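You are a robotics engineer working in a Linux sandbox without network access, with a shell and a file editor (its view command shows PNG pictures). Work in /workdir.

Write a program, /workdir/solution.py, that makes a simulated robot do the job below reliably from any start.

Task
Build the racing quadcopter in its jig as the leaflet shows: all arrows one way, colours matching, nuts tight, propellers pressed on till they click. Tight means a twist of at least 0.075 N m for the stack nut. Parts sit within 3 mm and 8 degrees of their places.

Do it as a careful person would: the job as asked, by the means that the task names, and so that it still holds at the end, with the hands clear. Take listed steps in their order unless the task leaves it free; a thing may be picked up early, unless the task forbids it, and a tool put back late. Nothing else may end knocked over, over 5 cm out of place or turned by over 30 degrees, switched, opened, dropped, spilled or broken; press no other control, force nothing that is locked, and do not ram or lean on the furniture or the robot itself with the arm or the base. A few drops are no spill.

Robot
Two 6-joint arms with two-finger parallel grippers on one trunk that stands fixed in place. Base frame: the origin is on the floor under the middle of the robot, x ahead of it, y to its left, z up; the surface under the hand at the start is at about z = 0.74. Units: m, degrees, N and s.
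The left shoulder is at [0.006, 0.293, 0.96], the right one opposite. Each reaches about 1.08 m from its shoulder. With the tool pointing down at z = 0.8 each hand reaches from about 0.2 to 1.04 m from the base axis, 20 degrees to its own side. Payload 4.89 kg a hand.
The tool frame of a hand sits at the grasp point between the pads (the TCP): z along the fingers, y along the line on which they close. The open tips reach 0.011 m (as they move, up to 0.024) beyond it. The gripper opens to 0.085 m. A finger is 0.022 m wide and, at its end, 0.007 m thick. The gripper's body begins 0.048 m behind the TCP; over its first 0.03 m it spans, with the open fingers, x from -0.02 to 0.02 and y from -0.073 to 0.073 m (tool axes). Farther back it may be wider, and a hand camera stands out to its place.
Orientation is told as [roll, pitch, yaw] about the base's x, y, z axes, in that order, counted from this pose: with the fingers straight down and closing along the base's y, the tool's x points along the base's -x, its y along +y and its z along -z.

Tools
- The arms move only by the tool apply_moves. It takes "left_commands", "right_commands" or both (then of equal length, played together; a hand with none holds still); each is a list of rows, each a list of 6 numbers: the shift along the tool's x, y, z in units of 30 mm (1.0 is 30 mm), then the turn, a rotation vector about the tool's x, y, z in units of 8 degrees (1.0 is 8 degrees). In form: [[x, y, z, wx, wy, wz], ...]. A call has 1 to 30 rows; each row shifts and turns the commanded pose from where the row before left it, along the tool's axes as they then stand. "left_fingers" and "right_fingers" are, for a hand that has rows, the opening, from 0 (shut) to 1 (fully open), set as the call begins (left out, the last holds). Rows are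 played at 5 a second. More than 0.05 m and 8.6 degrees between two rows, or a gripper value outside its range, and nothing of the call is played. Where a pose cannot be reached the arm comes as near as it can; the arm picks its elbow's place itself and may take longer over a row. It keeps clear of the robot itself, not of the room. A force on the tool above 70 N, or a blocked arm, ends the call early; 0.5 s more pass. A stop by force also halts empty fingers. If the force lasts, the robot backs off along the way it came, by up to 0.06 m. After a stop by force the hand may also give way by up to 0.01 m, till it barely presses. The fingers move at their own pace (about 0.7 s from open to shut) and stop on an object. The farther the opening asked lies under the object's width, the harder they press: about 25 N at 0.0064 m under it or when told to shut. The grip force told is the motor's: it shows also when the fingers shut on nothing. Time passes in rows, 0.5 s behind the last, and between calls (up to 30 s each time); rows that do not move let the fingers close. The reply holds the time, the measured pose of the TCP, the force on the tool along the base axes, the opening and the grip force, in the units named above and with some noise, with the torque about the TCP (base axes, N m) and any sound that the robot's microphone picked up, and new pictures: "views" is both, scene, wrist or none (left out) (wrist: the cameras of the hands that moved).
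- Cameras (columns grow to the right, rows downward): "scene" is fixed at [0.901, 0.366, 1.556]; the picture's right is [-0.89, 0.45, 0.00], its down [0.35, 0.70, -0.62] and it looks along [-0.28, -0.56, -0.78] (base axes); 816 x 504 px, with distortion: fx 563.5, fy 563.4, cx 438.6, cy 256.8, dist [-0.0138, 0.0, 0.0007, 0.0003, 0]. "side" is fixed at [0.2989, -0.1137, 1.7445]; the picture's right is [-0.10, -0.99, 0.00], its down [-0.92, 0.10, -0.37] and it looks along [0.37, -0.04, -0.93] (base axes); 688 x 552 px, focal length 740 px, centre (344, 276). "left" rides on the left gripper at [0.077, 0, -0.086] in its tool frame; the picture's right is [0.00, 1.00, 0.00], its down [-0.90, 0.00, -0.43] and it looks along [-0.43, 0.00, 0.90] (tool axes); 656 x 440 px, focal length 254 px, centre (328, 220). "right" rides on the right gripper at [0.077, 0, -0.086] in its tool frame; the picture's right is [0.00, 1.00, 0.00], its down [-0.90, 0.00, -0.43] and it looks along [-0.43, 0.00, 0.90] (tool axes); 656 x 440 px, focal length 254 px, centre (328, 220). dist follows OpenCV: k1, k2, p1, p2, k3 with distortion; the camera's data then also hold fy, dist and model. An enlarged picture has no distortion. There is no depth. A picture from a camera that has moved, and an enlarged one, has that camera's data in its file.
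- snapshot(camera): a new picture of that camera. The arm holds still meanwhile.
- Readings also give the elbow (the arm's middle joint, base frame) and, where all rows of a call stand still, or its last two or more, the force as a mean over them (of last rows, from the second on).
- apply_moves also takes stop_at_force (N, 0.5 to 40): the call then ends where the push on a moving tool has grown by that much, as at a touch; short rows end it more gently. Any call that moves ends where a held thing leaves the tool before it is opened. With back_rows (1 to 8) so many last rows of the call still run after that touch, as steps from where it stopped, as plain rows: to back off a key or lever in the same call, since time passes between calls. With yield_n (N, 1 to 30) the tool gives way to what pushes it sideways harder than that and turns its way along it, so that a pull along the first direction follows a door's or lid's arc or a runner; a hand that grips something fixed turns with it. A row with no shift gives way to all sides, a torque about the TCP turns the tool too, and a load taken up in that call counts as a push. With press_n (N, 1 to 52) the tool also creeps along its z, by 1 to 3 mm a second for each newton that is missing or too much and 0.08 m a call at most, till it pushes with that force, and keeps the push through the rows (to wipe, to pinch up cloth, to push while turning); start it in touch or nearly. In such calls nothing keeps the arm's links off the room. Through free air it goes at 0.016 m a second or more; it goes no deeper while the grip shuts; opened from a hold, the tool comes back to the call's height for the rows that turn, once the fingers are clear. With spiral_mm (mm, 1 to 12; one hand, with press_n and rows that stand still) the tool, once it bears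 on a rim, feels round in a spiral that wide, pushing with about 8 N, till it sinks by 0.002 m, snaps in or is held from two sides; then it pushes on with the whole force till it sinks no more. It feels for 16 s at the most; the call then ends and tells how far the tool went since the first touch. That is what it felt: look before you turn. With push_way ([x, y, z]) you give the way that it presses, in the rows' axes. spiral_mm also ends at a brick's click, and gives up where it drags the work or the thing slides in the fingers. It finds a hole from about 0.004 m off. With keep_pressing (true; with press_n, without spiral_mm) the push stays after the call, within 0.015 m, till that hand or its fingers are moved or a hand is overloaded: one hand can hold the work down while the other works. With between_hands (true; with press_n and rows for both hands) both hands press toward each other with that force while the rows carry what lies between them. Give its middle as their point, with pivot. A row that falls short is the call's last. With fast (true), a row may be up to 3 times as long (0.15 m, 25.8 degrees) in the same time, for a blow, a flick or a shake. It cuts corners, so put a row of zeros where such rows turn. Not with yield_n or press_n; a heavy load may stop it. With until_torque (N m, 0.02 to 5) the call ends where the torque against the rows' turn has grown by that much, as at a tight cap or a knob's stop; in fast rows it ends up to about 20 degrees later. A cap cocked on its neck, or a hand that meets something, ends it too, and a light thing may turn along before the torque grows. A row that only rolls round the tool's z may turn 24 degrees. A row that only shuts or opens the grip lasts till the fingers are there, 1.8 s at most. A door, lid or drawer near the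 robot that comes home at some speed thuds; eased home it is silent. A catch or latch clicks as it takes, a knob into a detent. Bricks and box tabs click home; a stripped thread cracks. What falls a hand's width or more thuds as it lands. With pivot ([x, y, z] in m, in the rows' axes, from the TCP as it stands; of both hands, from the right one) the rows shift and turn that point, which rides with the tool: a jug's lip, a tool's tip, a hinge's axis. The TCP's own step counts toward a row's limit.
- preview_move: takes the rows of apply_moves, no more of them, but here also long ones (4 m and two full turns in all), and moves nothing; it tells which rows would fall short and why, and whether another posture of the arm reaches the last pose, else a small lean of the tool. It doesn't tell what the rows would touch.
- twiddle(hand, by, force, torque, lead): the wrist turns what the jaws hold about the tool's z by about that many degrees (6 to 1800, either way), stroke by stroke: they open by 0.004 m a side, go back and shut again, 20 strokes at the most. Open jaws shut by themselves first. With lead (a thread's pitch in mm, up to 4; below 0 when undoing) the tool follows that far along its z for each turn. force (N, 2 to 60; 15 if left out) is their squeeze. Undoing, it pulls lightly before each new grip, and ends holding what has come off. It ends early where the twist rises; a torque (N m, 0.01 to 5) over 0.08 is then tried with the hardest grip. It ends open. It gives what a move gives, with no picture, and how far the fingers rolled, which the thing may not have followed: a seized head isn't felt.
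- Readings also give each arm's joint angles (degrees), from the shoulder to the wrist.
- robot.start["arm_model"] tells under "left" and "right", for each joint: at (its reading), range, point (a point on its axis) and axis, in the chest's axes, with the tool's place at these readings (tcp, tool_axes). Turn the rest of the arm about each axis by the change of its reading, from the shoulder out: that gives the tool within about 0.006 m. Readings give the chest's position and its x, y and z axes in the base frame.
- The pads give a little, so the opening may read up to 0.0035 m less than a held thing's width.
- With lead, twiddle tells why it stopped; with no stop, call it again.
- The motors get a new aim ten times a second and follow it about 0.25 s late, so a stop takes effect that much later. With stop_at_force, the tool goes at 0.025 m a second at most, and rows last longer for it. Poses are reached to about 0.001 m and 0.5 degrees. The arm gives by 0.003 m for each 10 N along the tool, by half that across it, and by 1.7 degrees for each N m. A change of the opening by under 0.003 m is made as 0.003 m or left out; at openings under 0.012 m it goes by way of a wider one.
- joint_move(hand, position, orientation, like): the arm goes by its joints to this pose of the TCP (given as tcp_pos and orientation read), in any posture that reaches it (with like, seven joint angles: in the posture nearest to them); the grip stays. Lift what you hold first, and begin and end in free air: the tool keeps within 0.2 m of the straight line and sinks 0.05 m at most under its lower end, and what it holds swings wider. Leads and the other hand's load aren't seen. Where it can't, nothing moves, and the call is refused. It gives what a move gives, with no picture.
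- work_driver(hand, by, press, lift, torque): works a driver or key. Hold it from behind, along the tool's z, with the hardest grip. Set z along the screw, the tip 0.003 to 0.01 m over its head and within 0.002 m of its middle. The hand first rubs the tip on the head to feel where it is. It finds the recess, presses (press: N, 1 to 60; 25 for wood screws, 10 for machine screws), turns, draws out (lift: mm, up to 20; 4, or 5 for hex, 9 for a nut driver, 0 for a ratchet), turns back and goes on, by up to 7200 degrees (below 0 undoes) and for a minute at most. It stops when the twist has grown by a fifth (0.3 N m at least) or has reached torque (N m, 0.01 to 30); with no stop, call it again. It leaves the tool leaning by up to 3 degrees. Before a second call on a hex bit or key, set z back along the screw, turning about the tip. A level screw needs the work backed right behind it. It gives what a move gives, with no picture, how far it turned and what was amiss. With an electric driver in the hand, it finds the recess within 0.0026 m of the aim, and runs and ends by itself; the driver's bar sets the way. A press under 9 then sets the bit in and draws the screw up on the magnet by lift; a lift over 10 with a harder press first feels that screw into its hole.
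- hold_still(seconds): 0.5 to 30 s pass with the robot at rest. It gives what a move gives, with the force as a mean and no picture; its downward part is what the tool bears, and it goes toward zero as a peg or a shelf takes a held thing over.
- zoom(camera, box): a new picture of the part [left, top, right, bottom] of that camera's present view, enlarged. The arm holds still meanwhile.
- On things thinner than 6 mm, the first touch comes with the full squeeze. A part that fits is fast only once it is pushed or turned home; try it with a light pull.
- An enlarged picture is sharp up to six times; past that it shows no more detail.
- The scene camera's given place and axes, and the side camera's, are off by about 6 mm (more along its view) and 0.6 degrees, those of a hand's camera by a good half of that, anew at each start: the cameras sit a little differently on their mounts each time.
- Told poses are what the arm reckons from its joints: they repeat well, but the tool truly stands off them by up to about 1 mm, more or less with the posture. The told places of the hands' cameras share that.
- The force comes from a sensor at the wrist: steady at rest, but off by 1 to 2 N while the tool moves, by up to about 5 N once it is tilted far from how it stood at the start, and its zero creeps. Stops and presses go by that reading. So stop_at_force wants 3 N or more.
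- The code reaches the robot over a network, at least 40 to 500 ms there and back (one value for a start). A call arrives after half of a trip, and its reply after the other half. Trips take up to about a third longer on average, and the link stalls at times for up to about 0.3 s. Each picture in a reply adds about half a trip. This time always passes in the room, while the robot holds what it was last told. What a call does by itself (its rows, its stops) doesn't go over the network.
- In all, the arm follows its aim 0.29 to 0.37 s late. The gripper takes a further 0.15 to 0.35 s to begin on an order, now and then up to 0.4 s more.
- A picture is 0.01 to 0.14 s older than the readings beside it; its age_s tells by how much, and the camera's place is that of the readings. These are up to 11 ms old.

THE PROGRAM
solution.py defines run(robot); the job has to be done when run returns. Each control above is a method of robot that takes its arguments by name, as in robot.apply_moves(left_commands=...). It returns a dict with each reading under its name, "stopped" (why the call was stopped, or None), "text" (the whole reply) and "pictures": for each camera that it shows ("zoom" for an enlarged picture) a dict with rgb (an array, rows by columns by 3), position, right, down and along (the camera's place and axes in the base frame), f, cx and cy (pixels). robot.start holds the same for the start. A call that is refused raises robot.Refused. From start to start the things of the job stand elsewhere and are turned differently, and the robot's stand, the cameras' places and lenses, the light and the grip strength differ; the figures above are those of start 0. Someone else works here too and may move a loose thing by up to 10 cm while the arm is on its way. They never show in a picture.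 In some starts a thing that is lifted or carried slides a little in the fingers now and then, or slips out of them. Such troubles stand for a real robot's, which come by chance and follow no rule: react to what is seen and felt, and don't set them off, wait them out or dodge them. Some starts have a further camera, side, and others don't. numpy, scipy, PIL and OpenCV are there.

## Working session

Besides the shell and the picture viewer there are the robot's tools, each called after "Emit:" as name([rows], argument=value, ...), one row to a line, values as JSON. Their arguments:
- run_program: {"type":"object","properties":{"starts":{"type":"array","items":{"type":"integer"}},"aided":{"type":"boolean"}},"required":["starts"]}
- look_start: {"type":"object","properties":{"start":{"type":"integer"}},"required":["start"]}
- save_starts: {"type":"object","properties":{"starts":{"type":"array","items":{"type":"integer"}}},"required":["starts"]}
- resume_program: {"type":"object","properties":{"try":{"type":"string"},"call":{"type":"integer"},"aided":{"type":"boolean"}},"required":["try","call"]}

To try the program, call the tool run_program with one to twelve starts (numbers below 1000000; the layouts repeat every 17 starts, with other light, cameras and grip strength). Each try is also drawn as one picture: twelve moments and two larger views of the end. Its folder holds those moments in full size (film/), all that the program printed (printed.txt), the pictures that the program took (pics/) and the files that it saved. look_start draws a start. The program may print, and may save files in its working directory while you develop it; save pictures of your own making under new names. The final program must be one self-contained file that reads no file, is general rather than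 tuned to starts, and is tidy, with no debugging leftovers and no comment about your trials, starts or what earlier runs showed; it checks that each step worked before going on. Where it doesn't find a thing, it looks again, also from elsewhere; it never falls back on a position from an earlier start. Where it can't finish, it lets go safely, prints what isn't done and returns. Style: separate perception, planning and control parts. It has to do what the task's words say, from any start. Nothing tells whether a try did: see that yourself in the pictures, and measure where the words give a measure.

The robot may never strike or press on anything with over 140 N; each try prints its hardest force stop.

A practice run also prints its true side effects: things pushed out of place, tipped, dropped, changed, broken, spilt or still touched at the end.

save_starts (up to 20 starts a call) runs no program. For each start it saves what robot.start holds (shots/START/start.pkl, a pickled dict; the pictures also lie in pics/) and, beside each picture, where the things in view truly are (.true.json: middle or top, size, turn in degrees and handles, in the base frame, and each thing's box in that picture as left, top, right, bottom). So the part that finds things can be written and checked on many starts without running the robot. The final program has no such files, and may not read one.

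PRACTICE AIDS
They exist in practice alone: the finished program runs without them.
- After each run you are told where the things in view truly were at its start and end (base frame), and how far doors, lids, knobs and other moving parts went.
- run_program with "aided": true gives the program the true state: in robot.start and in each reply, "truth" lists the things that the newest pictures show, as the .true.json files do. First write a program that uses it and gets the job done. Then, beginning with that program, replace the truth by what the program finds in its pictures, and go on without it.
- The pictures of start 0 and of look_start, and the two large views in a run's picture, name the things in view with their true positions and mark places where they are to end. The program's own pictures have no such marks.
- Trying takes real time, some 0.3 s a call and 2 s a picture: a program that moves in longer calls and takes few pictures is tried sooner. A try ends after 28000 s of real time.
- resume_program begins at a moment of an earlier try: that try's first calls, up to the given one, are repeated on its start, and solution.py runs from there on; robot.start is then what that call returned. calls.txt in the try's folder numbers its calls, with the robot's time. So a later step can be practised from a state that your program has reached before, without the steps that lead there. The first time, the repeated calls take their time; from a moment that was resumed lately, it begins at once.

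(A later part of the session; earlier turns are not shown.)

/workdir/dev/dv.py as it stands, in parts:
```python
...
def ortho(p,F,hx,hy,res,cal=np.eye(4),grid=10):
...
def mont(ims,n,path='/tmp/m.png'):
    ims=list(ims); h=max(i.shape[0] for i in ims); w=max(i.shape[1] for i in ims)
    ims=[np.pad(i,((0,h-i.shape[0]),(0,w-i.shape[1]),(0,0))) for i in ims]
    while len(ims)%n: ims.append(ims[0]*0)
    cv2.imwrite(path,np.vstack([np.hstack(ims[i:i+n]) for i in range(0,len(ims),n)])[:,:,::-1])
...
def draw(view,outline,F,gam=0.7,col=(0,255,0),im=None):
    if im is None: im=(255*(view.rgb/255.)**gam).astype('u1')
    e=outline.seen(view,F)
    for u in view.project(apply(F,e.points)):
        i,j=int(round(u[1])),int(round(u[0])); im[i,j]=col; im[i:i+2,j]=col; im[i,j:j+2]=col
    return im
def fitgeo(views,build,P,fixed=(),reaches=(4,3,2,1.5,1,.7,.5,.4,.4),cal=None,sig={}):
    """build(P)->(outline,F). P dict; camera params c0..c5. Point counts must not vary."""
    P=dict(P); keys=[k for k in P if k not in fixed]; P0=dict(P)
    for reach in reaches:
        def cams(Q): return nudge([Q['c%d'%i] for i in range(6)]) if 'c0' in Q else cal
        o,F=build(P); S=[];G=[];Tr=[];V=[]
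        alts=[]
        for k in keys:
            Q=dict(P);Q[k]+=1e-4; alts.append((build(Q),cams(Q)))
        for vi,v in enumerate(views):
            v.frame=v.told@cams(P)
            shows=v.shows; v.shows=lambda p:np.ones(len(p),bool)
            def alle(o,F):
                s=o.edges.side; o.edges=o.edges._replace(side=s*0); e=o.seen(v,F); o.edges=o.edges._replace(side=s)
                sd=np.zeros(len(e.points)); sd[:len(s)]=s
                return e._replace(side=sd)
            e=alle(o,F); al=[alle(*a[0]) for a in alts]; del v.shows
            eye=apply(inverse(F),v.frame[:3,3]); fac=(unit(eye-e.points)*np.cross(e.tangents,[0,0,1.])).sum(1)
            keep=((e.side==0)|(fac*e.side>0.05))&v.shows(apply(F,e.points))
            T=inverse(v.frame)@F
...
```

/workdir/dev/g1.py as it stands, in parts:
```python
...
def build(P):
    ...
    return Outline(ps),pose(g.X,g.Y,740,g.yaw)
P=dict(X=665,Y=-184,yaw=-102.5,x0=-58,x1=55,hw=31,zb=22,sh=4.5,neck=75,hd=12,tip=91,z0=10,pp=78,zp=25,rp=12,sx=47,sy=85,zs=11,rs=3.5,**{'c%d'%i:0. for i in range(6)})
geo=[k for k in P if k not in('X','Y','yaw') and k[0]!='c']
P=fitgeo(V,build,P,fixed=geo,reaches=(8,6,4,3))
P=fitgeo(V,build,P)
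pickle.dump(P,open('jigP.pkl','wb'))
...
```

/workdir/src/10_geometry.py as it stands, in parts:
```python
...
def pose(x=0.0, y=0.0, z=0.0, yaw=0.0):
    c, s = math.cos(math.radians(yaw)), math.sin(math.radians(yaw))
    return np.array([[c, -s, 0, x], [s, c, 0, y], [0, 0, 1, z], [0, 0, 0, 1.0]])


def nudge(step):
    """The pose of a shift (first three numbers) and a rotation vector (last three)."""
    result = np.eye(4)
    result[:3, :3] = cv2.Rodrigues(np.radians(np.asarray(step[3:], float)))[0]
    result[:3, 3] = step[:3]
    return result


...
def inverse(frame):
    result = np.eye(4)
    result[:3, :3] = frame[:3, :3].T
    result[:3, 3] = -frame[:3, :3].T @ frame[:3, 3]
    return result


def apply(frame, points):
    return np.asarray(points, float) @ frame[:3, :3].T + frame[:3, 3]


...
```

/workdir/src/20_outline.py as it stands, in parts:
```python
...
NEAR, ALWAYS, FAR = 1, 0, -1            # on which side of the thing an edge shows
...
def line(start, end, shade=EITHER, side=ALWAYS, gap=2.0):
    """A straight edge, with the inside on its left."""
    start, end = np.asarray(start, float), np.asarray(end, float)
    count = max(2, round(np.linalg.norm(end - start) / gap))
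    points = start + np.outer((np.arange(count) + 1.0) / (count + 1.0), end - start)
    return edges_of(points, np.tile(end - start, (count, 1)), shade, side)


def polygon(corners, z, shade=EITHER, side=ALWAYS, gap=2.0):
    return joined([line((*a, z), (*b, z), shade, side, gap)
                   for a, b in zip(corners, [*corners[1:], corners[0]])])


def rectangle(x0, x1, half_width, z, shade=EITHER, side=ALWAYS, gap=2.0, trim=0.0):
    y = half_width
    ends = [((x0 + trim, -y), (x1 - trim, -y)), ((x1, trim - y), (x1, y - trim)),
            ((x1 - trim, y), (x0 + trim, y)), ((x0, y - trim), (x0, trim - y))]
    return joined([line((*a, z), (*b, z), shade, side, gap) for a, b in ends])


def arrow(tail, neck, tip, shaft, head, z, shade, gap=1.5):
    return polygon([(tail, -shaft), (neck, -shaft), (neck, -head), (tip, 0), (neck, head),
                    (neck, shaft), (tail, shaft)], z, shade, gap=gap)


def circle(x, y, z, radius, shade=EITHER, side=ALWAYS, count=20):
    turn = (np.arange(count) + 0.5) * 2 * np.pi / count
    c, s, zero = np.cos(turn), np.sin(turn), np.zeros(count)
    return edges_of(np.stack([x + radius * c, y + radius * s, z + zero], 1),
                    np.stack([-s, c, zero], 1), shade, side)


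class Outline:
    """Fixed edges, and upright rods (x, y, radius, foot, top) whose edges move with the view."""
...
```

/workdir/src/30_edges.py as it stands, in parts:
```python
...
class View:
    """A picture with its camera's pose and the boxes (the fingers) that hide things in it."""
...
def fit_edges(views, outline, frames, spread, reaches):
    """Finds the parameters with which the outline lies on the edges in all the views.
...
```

View /tmp/m.png

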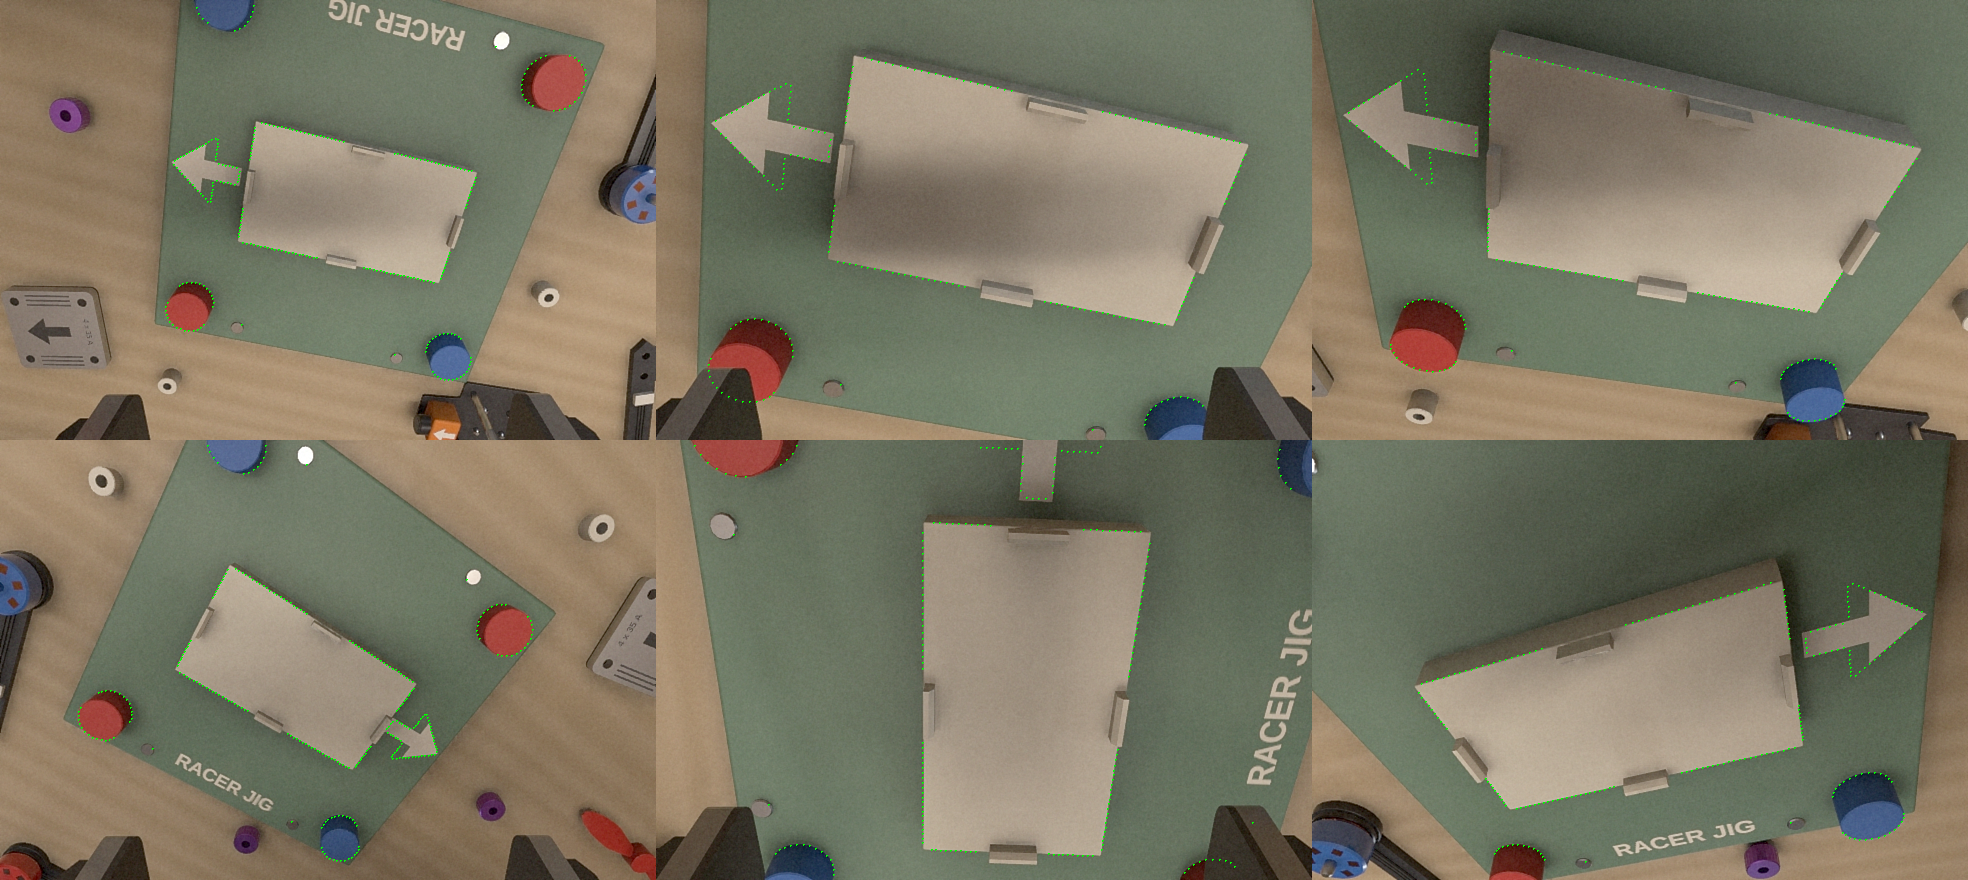

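```bash
cd /workdir/dev; python3 - <<'E'
s=open('g1.py').read()
s=s.replace("P=dict(X=665,Y=-184,yaw=-102.5,x0=-58,x1=55,hw=31,zb=22,sh=4.5,neck=75,hd=12,tip=91,z0=10,pp=78,zp=25,rp=12,sx=47,sy=85,zs=11,rs=3.5,","P=dict(X=665.3,Y=-181,yaw=-102.6,x0=-56.1,x1=56.1,hw=31.1,zb=22,sh=4.6,neck=81.1,hd=12.6,tip=97.3,z0=10,pp=78,zp=25,rp=12,sx=47.8,sy=86,zs=11,rs=3.5,tail=61.2,")
s=s.replace("(62,","(g.tail,").replace("reaches=(8,6,4,3)","reaches=(8,6,4,3,2,1)").replace("P=fitgeo(V,build,P)","P=fitgeo(V,build,P,reaches=(2,1.5,1,.7,.5,.4,.4))")
s+='''
o,F=build(P)
for l,v in zip(L,V):
    x,d,sh=fit_edges([v],o,lambda q:[inverse(v.frame)@pose(*q[:3])@F@nudge([0,0,0,0,0,q[3]])],[3,3,3,3],(1,.6,.4))
    y,d,sh2=fit_edges([v],o,lambda q:[inverse(v.frame)@pose(*q[:3])@F@nudge([0,0,0,*q[3:]])],[3,3,3,3,3,3],(1,.6,.4))
    print(l['read']['right_orientation'],l['read']['right_tcp_pos'][2],np.round(x,2),round(sh,2),np.round(y,2),round(sh2,2))
'''
open('g1.py','w').write(s)
E
python3 g1.py
```

```text
X=665.27(0.01) Y=-180.84(0.01) yaw=-102.70(0.03) c0=0.41(0.05) c1=-2.13(0.05) c2=3.83(0.03) c3=0.10(0.01) c4=-0.09(0.01) c5=0.22(0.03)
med|r| per view [0.2  0.07 0.15 0.09 0.11 0.09 0.08 0.17 0.18 0.16 0.04 0.18 0.18 0.21
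 0.11 0.12 0.07 0.15 0.09 0.2  0.14]
X=665.31(0.01) Y=-180.85(0.01) yaw=-102.70(0.02) x0=-56.21(0.03) x1=56.19(0.03) hw=31.14(0.02) zb=21.64(0.06) sh=4.87(0.02) neck=80.86(0.04) hd=13.29(0.04) tip=97.50(0.06) z0=9.21(0.07) pp=78.11(0.03) zp=24.42(0.07) rp=11.78(0.02) sx=50.01(0.03) sy=89.98(0.05) zs=9.82(0.08) rs=3.26(0.02) tail=61.10(0.04) c0=0.58(0.03) c1=-2.45(0.06) c2=3.88(0.06) c3=0.07(0.01) c4=-0.13(0.01) c5=0.23(0.01)
med|r| per view [0.11 0.06 0.1  0.08 0.06 0.05 0.06 0.16 0.13 0.17 0.03 0.12 0.1  0.26
 0.12 0.09 0.08 0.16 0.08 0.21 0.1 ]
[0.0, 0.0, 0.0] 0.93 [ 0.16  0.07  0.01 -0.03] 0.98 [ 0.23  0.08 -0.02  0.22  0.08 -0.04] 0.98
[0.0, 0.0, 0.0] 0.8502 [-0.06  0.02 -0.01 -0.03] 0.91 [-0.01  0.01 -0.07  0.11  0.01 -0.03] 0.93
[0.1, -24.9, 0.0] 0.8599 [-0.07  0.03  0.31 -0.04] 0.93 [ 0.07 -0.03  0.16  0.19  0.13  0.01] 0.96
[0.0, 0.0, -80.0] 0.9302 [ 0.05  0.07 -0.13 -0.02] 0.96 [ 0.07  0.07 -0.1   0.15  0.07 -0.01] 0.96
[0.0, 0.0, -80.0] 0.8498 [ 0.02 -0.23 -0.31  0.01] 0.86 [ 0.06 -0.26 -0.36  0.17 -0.03  0.01] 0.87
[0.1, -24.7, -80.0] 0.86 [-0.    0.01 -0.09  0.01] 0.86 [ 0.04  0.01 -0.09  0.17  0.04  0.03] 0.86
[0.1, 0.2, -160.0] 0.9303 [ 0.03 -0.   -0.02 -0.02] 0.93 [ 0.03 -0.   -0.01 -0.02  0.02 -0.03] 0.93
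[0.1, 0.2, -159.9] 0.8497 [-0.36 -0.04 -0.28 -0.01] 0.91 [-0.27 -0.04 -0.19  0.17  0.06 -0.03] 0.92
[0.0, -25.0, -160.0] 0.8601 [-0.2   0.05 -0.39  0.03] 0.86 [-0.14  0.05 -0.35  0.09 -0.    0.03] 0.87
[0.1, 0.0, -79.9] 0.9301 [-0.15  0.18  0.14 -0.01] 0.96 [-0.12  0.17  0.16  0.17  0.04  0.  ] 0.96
[0.1, -0.1, -79.9] 0.8499 [0.03 0.09 0.05 0.01] 0.86 [ 0.07  0.07 -0.02  0.16 -0.04  0.01] 0.86
[0.1, -24.7, -79.9] 0.8605 [-0.1  -0.06 -0.23  0.01] 0.85 [-0.07 -0.05 -0.2   0.14  0.05  0.03] 0.86
[0.0, -0.1, 0.1] 0.9301 [ 0.09 -0.05  0.1  -0.02] 0.98 [ 0.15 -0.04  0.07  0.19  0.04 -0.03] 0.98
[0.0, -0.1, 0.1] 0.8504 [-0.39  0.01  0.09 -0.03] 0.91 [-0.35 -0.    0.03  0.11  0.01 -0.03] 0.94
[0.1, -25.2, 0.2] 0.8601 [-0.29 -0.04  0.33 -0.05] 0.94 [-0.18 -0.08  0.23  0.16  0.14  0.  ] 0.96
[0.0, 0.1, 80.0] 0.9299 [ 0.04 -0.1  -0.    0.02] 0.99 [ 0.04 -0.1  -0.01  0.    0.01  0.01] 0.99
[0.0, 0.1, 80.0] 0.8497 [-0.12  0.11 -0.14  0.04] 0.82 [-0.1   0.17 -0.25  0.11  0.15 -0.  ] 0.83
[-0.2, -25.1, 80.2] 0.8607 [-0.28  0.13 -0.1   0.01] 0.88 [-0.26  0.21 -0.2   0.06  0.07 -0.01] 0.88
[0.2, -0.2, 149.8] 0.9304 [ 0.02 -0.06  0.04 -0.02] 0.93 [-0.   -0.05  0.03 -0.04  0.14 -0.05] 0.94
[0.2, -0.2, 149.8] 0.8499 [-0.29 -0.15 -0.01  0.01] 0.9 [-0.28 -0.15  0.01  0.03  0.    0.01] 0.9
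[0.1, -25.1, 149.9] 0.8603 [-0.25 -0.01 -0.09  0.04] 0.94 [-0.22 -0.05 -0.05  0.05  0.08 -0.02] 0.94
```

```bash
cd /workdir/dev; python3 - <<'E'
from dv import *
L=pickle.load(open('../runs/004_start0/log.pkl','rb')); P=pickle.load(open('jigP.pkl','rb')); cal=nudge([P['c%d'%i] for i in range(6)])
g=lambda t,i:[l['pic'] for l in L if l['tag']==t][i]
a=[ortho(g('base',0),pose(818,-85,743,-101),65,42,0.2,cal,5),ortho(g('arm',1),pose(613,-24,746,-8),65,42,0.2,cal,5),ortho(g('prop',0),pose(617,-438,749,162-90),65,42,0.2,cal,5)]
b=[ortho(g('esc',0),pose(745,-362,748,-91),32.5,32.5,0.1,cal,5),ortho(g('fc',0),pose(788,-449,751,-178),32.5,32.5,0.1,cal,5),ortho(g('top',0),pose(493,-365,755,21),32.5,32.5,0.1,cal,5)]
cv2.imwrite('/tmp/m.png',np.vstack([np.hstack(a),np.hstack(b)])[:,:,::-1])
E
```

```text
(no output)
```

View /tmp/m.png

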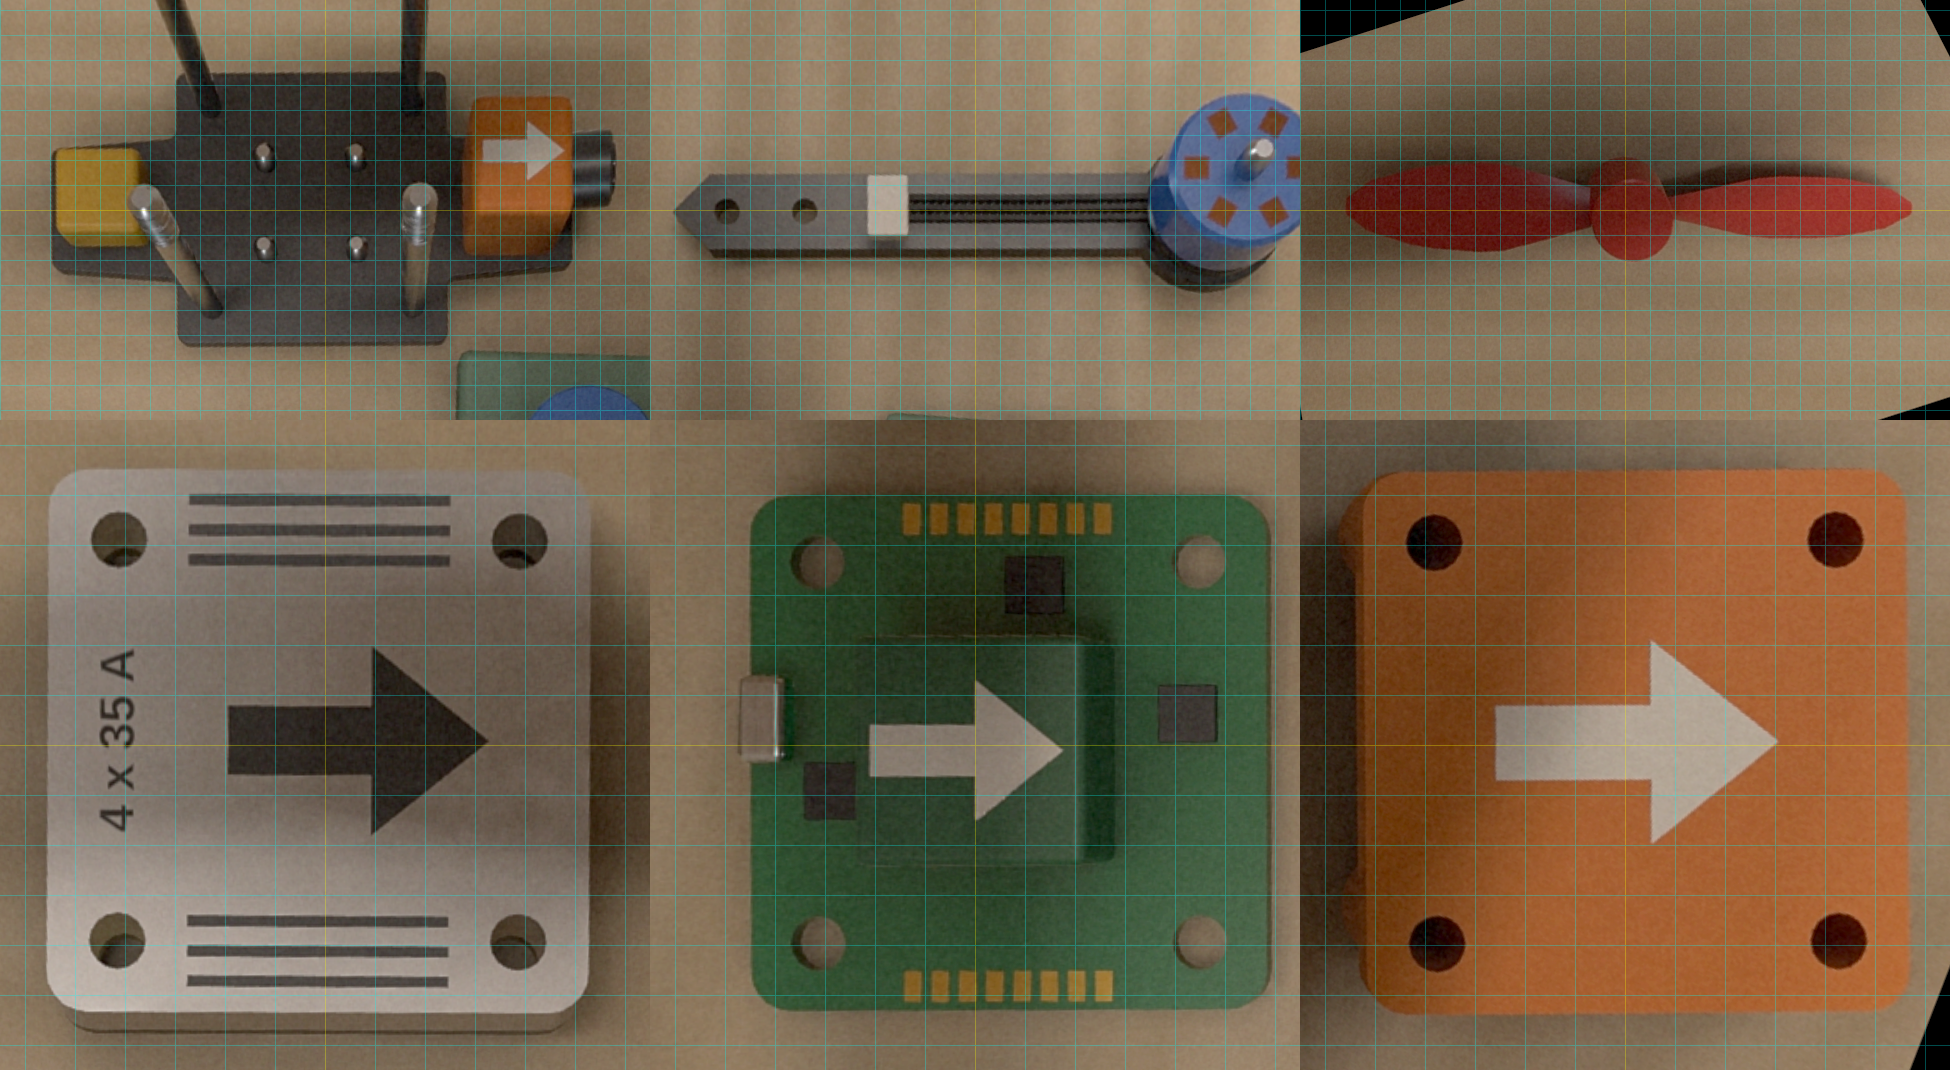

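```bash
cd /workdir/dev; cat > g2.py <<'E'
from dv import *
L=pickle.load(open('../runs/004_start0/log.pkl','rb')); P=pickle.load(open('jigP.pkl','rb')); cal=nudge([P['c%d'%i] for i in range(6)])
Q=[(1,1),(1,-1),(-1,1),(-1,-1)]
ims=[]
def do(tag,build,P,r0=(3,2,1.5,1),r1=(2,1.5,1.2,1,.7,.5,.4,.4),fix=()):
    V=[View(l['pic'],cal) for l in L if l['tag']==tag]
    b=lambda P:(Outline(*build(type('o',(),P))),pose(P['X'],P['Y'],740+P.get('Z',0),P['yaw']))
    print('==',tag)
    import io,contextlib
    with contextlib.redirect_stdout(io.StringIO()):
        P=fitgeo(V,b,P,fixed=[k for k in P if k not in('X','Y','yaw','Z') or k in fix],reaches=r0,cal=cal)
    P=fitgeo(V,b,P,cal=cal,reaches=r1,fixed=fix)
    ims.extend(draw(V[i],*b(P)) for i in (1,3))
    return P
def box(x0,x1,y0,y1,z,sh,gap=2.): return polygon([(x0,y0),(x1,y0),(x1,y1),(x0,y1)],z,sh,gap=gap)
do('esc',lambda g:([*[circle(a*g.h,b*g.h,g.z,g.r,-1) for a,b in Q],arrow(g.tail,g.neck,g.tip,g.sh,g.hd,g.z,-1),rectangle(-g.w,g.w,g.w,g.z,0,FAR,trim=4.1),
   *[box(-g.sl,g.sl,s*y-g.sw,s*y+g.sw,g.z,-1) for s in(1,-1) for y in (g.y0,g.y0+g.dy,g.y0+2*g.dy)]],),
   dict(X=745,Y=-361.5,yaw=-91,h=20,z=8,r=2.8,tail=-9.1,neck=5.4,tip=17,sh=3.4,hd=9.3,w=27.1,sl=13.1,sw=.6,y0=18,dy=3),r1=(1,.7,.5,.4))
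do('fc',lambda g:([*[circle(a*g.h,b*g.h,g.z,g.r,0,NEAR) for a,b in Q],*[circle(a*g.h,b*g.h,g.z,g.r,0,FAR) for a,b in Q],arrow(g.tail,g.neck,g.tip,g.sh,g.hd,g.za,1),rectangle(-g.w,g.w,g.w,g.z,0,FAR,trim=4.1),rectangle(-g.w,g.w,g.w,g.z0,0,NEAR,trim=4.1),
   *[box(g.px+i*g.dx-g.pw,g.px+i*g.dx+g.pw,s*g.py-g.ph,s*g.py+g.ph,g.z,1) for s in(1,-1) for i in range(-4,4)]],),
   dict(X=788,Y=-449,yaw=-178,h=20,z=4,za=11,r=2.8,tail=-10.1,neck=1,tip=10,sh=2.6,hd=7.1,w=27.1,z0=0,px=1.4,dx=2.86,pw=.9,py=24.5,ph=1.6),r1=(1,.7,.5,.4))
do('top',lambda g:([*[circle(a*g.h,b*g.h,g.z,g.r,-1) for a,b in Q],arrow(g.tail,g.neck,g.tip,g.sh,g.hd,g.z,1),rectangle(-g.w,g.w,g.w,g.z,0,FAR,trim=4.1),rectangle(-g.w,g.w,g.w,g.z0,0,NEAR,trim=14.1),*[circle(a*g.h,b*g.h,g.zl,g.rl,0,NEAR) for a,b in Q]],),
   dict(X=493.8,Y=-364.5,yaw=21,h=20,z=15,r=2.8,tail=-14.1,neck=1.5,tip=14,sh=3.7,hd=10.1,w=27.1,z0=12,zl=0,rl=5.5))
def sq(x,z,R,h):
    o=[]
    for k in range(6):
        F=pose(x,0,0)@pose(yaw=60*k); e=box(R-h,R+h,-h,h,z,-1); o.append(e._replace(points=apply(F,e.points),tangents=e.tangents@F[:3,:3].T))
    return o
do('arm',lambda g:([circle(g.h1,0,g.z,g.r1,0),circle(28.284,0,g.z,g.r2,0),polygon([(g.tip,0),(g.sh,-g.w),(95,-g.w),(95,g.w),(g.sh,g.w)],g.z,0,FAR),polygon([(g.tip,0),(g.sh,-g.w),(95,-g.w),(95,g.w),(g.sh,g.w)],g.z0,0,NEAR),
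    rectangle(g.k0,g.k1,g.kw,g.kz,1),circle(g.m,0,g.mz,g.mr,0,FAR,40),*sq(g.m,g.mz,g.sr,g.sq),circle(g.m,0,g.z0,g.fr,0,NEAR,40),circle(g.m,0,g.tz,g.tr,0,FAR)],),
   dict(X=613-63*.99,Y=-24+63*.139,yaw=-8,h1=12.7,z=6,r1=2.6,r2=2.6,tip=2,sh=9.6,w=7.6,z0=0,k0=41.1,k1=49,kw=6.1,kz=9,m=110.3,mz=23,mr=13.5,sr=9.5,sq=2.1,fr=15,tz=30,tr=1.5),r1=(2,1.5,1.2,1,1,1,.7,.5,.4,.4))
do('base',lambda g:([rectangle(-g.w,g.w,g.w,g.z,0,FAR,trim=2.1),rectangle(-g.w,g.w,g.w,g.z0,0,NEAR,trim=2.1),line((-g.e,11,g.z),(-g.e,-11,g.z),0,FAR),line((-g.e,11,g.z0),(-g.e,-11,g.z0),0,NEAR),
    line((-28,g.t0,g.z),(-g.e,g.t1,g.z),0,FAR),line((-g.e,-g.t1,g.z),(-28,-g.t0,g.z),0,FAR),line((-28,g.t0,g.z0),(-g.e,g.t1,g.z0),0,NEAR),line((-g.e,-g.t1,g.z0),(-28,-g.t0,g.z0),0,NEAR),
    arrow(g.tail,g.neck,g.tip,g.sh,g.hd,g.za,1),rectangle(g.cx0,g.cx1,g.cw,g.za,0,FAR,trim=2.1),rectangle(g.cx0,g.cx1,g.cw,g.z,0,NEAR,trim=2.1),rectangle(g.y0,g.y1,g.yw,g.yz,0,FAR,trim=2.1),rectangle(g.y0,g.y1,g.yw,g.z,0,NEAR,trim=2.1),
    *[circle(a*g.h,b*g.h,g.sz,g.st,0,FAR) for a,b in Q],*[circle(a*g.p,b*g.p,g.pz,g.pr,0,FAR) for a,b in Q]],[(a*g.h,b*g.h,g.sr,8,40) for a,b in Q]),
   dict(X=818.5,Y=-82.5,yaw=-101,w=27.1,z=3,z0=0,e=52.1,t0=14,t1=12,tail=31.1,neck=39,tip=46,sh=2.1,hd=5.2,za=23,cx0=30.1,cx1=48,cw=10.1,y0=-50.1,y1=-34,yw=8.1,yz=11,h=20,sz=53,st=1.2,p=9,pz=8,pr=1.2,sr=2),r1=(2,2,2,1.5,1.2,1,1,1,.7,.5,.4,.4))
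do('sleeve',lambda g:([circle(0,0,g.z,g.r,-1),circle(0,0,g.z,g.R1,1,NEAR),circle(0,0,g.z,g.R2,1,FAR),circle(0,0,g.z0,g.R,0,NEAR)],[(0,0,g.R,1,10)]),dict(X=783,Y=-298,yaw=0,z=12,r=2.6,R=6,R1=5.8,R2=5.8,z0=0),fix=['yaw'])
do('nut',lambda g:([circle(0,0,g.z,g.r,-1),circle(0,0,g.z,g.R2,0,FAR),circle(0,0,g.z0,g.R,0,NEAR)],[(0,0,g.R,4,11)]),dict(X=543,Y=-186,yaw=0,z=13,r=2.6,R=8,R2=7.8,z0=2),fix=['yaw'])
mont(ims[:12],3); mont(ims[12:],2,'/tmp/m2.png')
E
python3 g2.py
```

```text
== esc
X=745.41(0.01) Y=-361.27(0.01) yaw=-91.26(0.03) h=20.05(0.01) z=8.12(0.02) r=2.72(0.01) tail=-9.00(0.05) neck=5.34(0.04) tip=17.01(0.09) sh=3.40(0.03) hd=9.38(0.08) w=27.15(0.02) sl=13.07(0.02) sw=0.54(0.01) y0=18.06(0.02) dy=3.01(0.01)
med|r| per view [0.03 0.13 0.02 0.03]
== fc
X=788.22(0.02) Y=-448.13(0.01) yaw=-177.85(0.03) h=20.04(0.02) z=2.20(0.02) za=11.93(0.05) r=2.79(0.02) tail=-9.69(0.08) neck=0.80(0.06) tip=9.72(0.12) sh=2.64(0.03) hd=7.21(0.10) w=27.03(0.02) z0=0.20(0.06) px=1.34(0.03) dx=2.87(0.01) pw=0.95(0.02) py=24.57(0.02) ph=1.66(0.02)
med|r| per view [0.25 0.03 0.07 0.05]
== top
X=493.73(0.02) Y=-364.33(0.01) yaw=21.41(0.03) h=20.02(0.01) z=15.38(0.03) r=2.70(0.01) tail=-14.09(0.05) neck=1.37(0.05) tip=14.30(0.09) sh=3.78(0.02) hd=10.31(0.08) w=27.06(0.02) z0=12.15(0.06) zl=0.50(0.10) rl=5.75(0.05)
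med|r| per view [0.03 0.04 0.03 0.11]
== arm
X=550.90(0.04) Y=-14.92(0.02) yaw=-7.89(0.02) h1=12.61(0.06) z=4.59(0.07) r1=2.52(0.03) r2=2.49(0.03) tip=1.72(0.17) sh=9.33(0.15) w=7.52(0.03) z0=-0.12(0.10) k0=41.21(0.08) k1=49.01(0.08) kw=6.31(0.05) kz=8.13(0.09) m=110.32(0.06) mz=22.92(0.07) mr=13.10(0.06) sr=9.30(0.03) sq=1.96(0.03) fr=14.80(0.06) tz=30.31(0.15) tr=1.35(0.08)
med|r| per view [0.07 0.04 0.05 0.39]
== base
X=819.41(0.01) Y=-82.35(0.01) yaw=-100.68(0.02) w=26.99(0.03) z=2.69(0.06) z0=-0.10(0.05) e=51.97(0.04) t0=13.84(0.08) t1=11.88(0.07) tail=32.04(0.06) neck=39.79(0.05) tip=46.50(0.11) sh=1.99(0.04) hd=5.39(0.10) za=25.19(0.05) cx0=30.34(0.06) cx1=47.28(0.08) cw=10.17(0.05) y0=-47.95(0.05) y1=-32.89(0.07) yw=7.78(0.06) yz=11.18(0.09) h=20.12(0.01) sz=52.62(0.05) st=1.45(0.04) p=9.05(0.02) pz=7.43(0.07) pr=1.20(0.04) sr=2.21(0.01)
med|r| per view [0.16 0.05 0.11 0.06]
== sleeve
X=783.50(0.03) Y=-297.23(0.02) z=12.09(0.06) r=2.77(0.03) R=6.22(0.03) R1=6.42(0.05) R2=6.03(0.05) z0=0.21(0.12)
med|r| per view [0.03 0.04 0.09 0.12]
== nut
X=544.02(0.03) Y=-185.91(0.03) z=13.07(0.07) r=2.73(0.03) R=7.83(0.04) R2=7.64(0.05) z0=2.81(0.19)
med|r| per view [0.05 0.01 0.12 0.14]
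```

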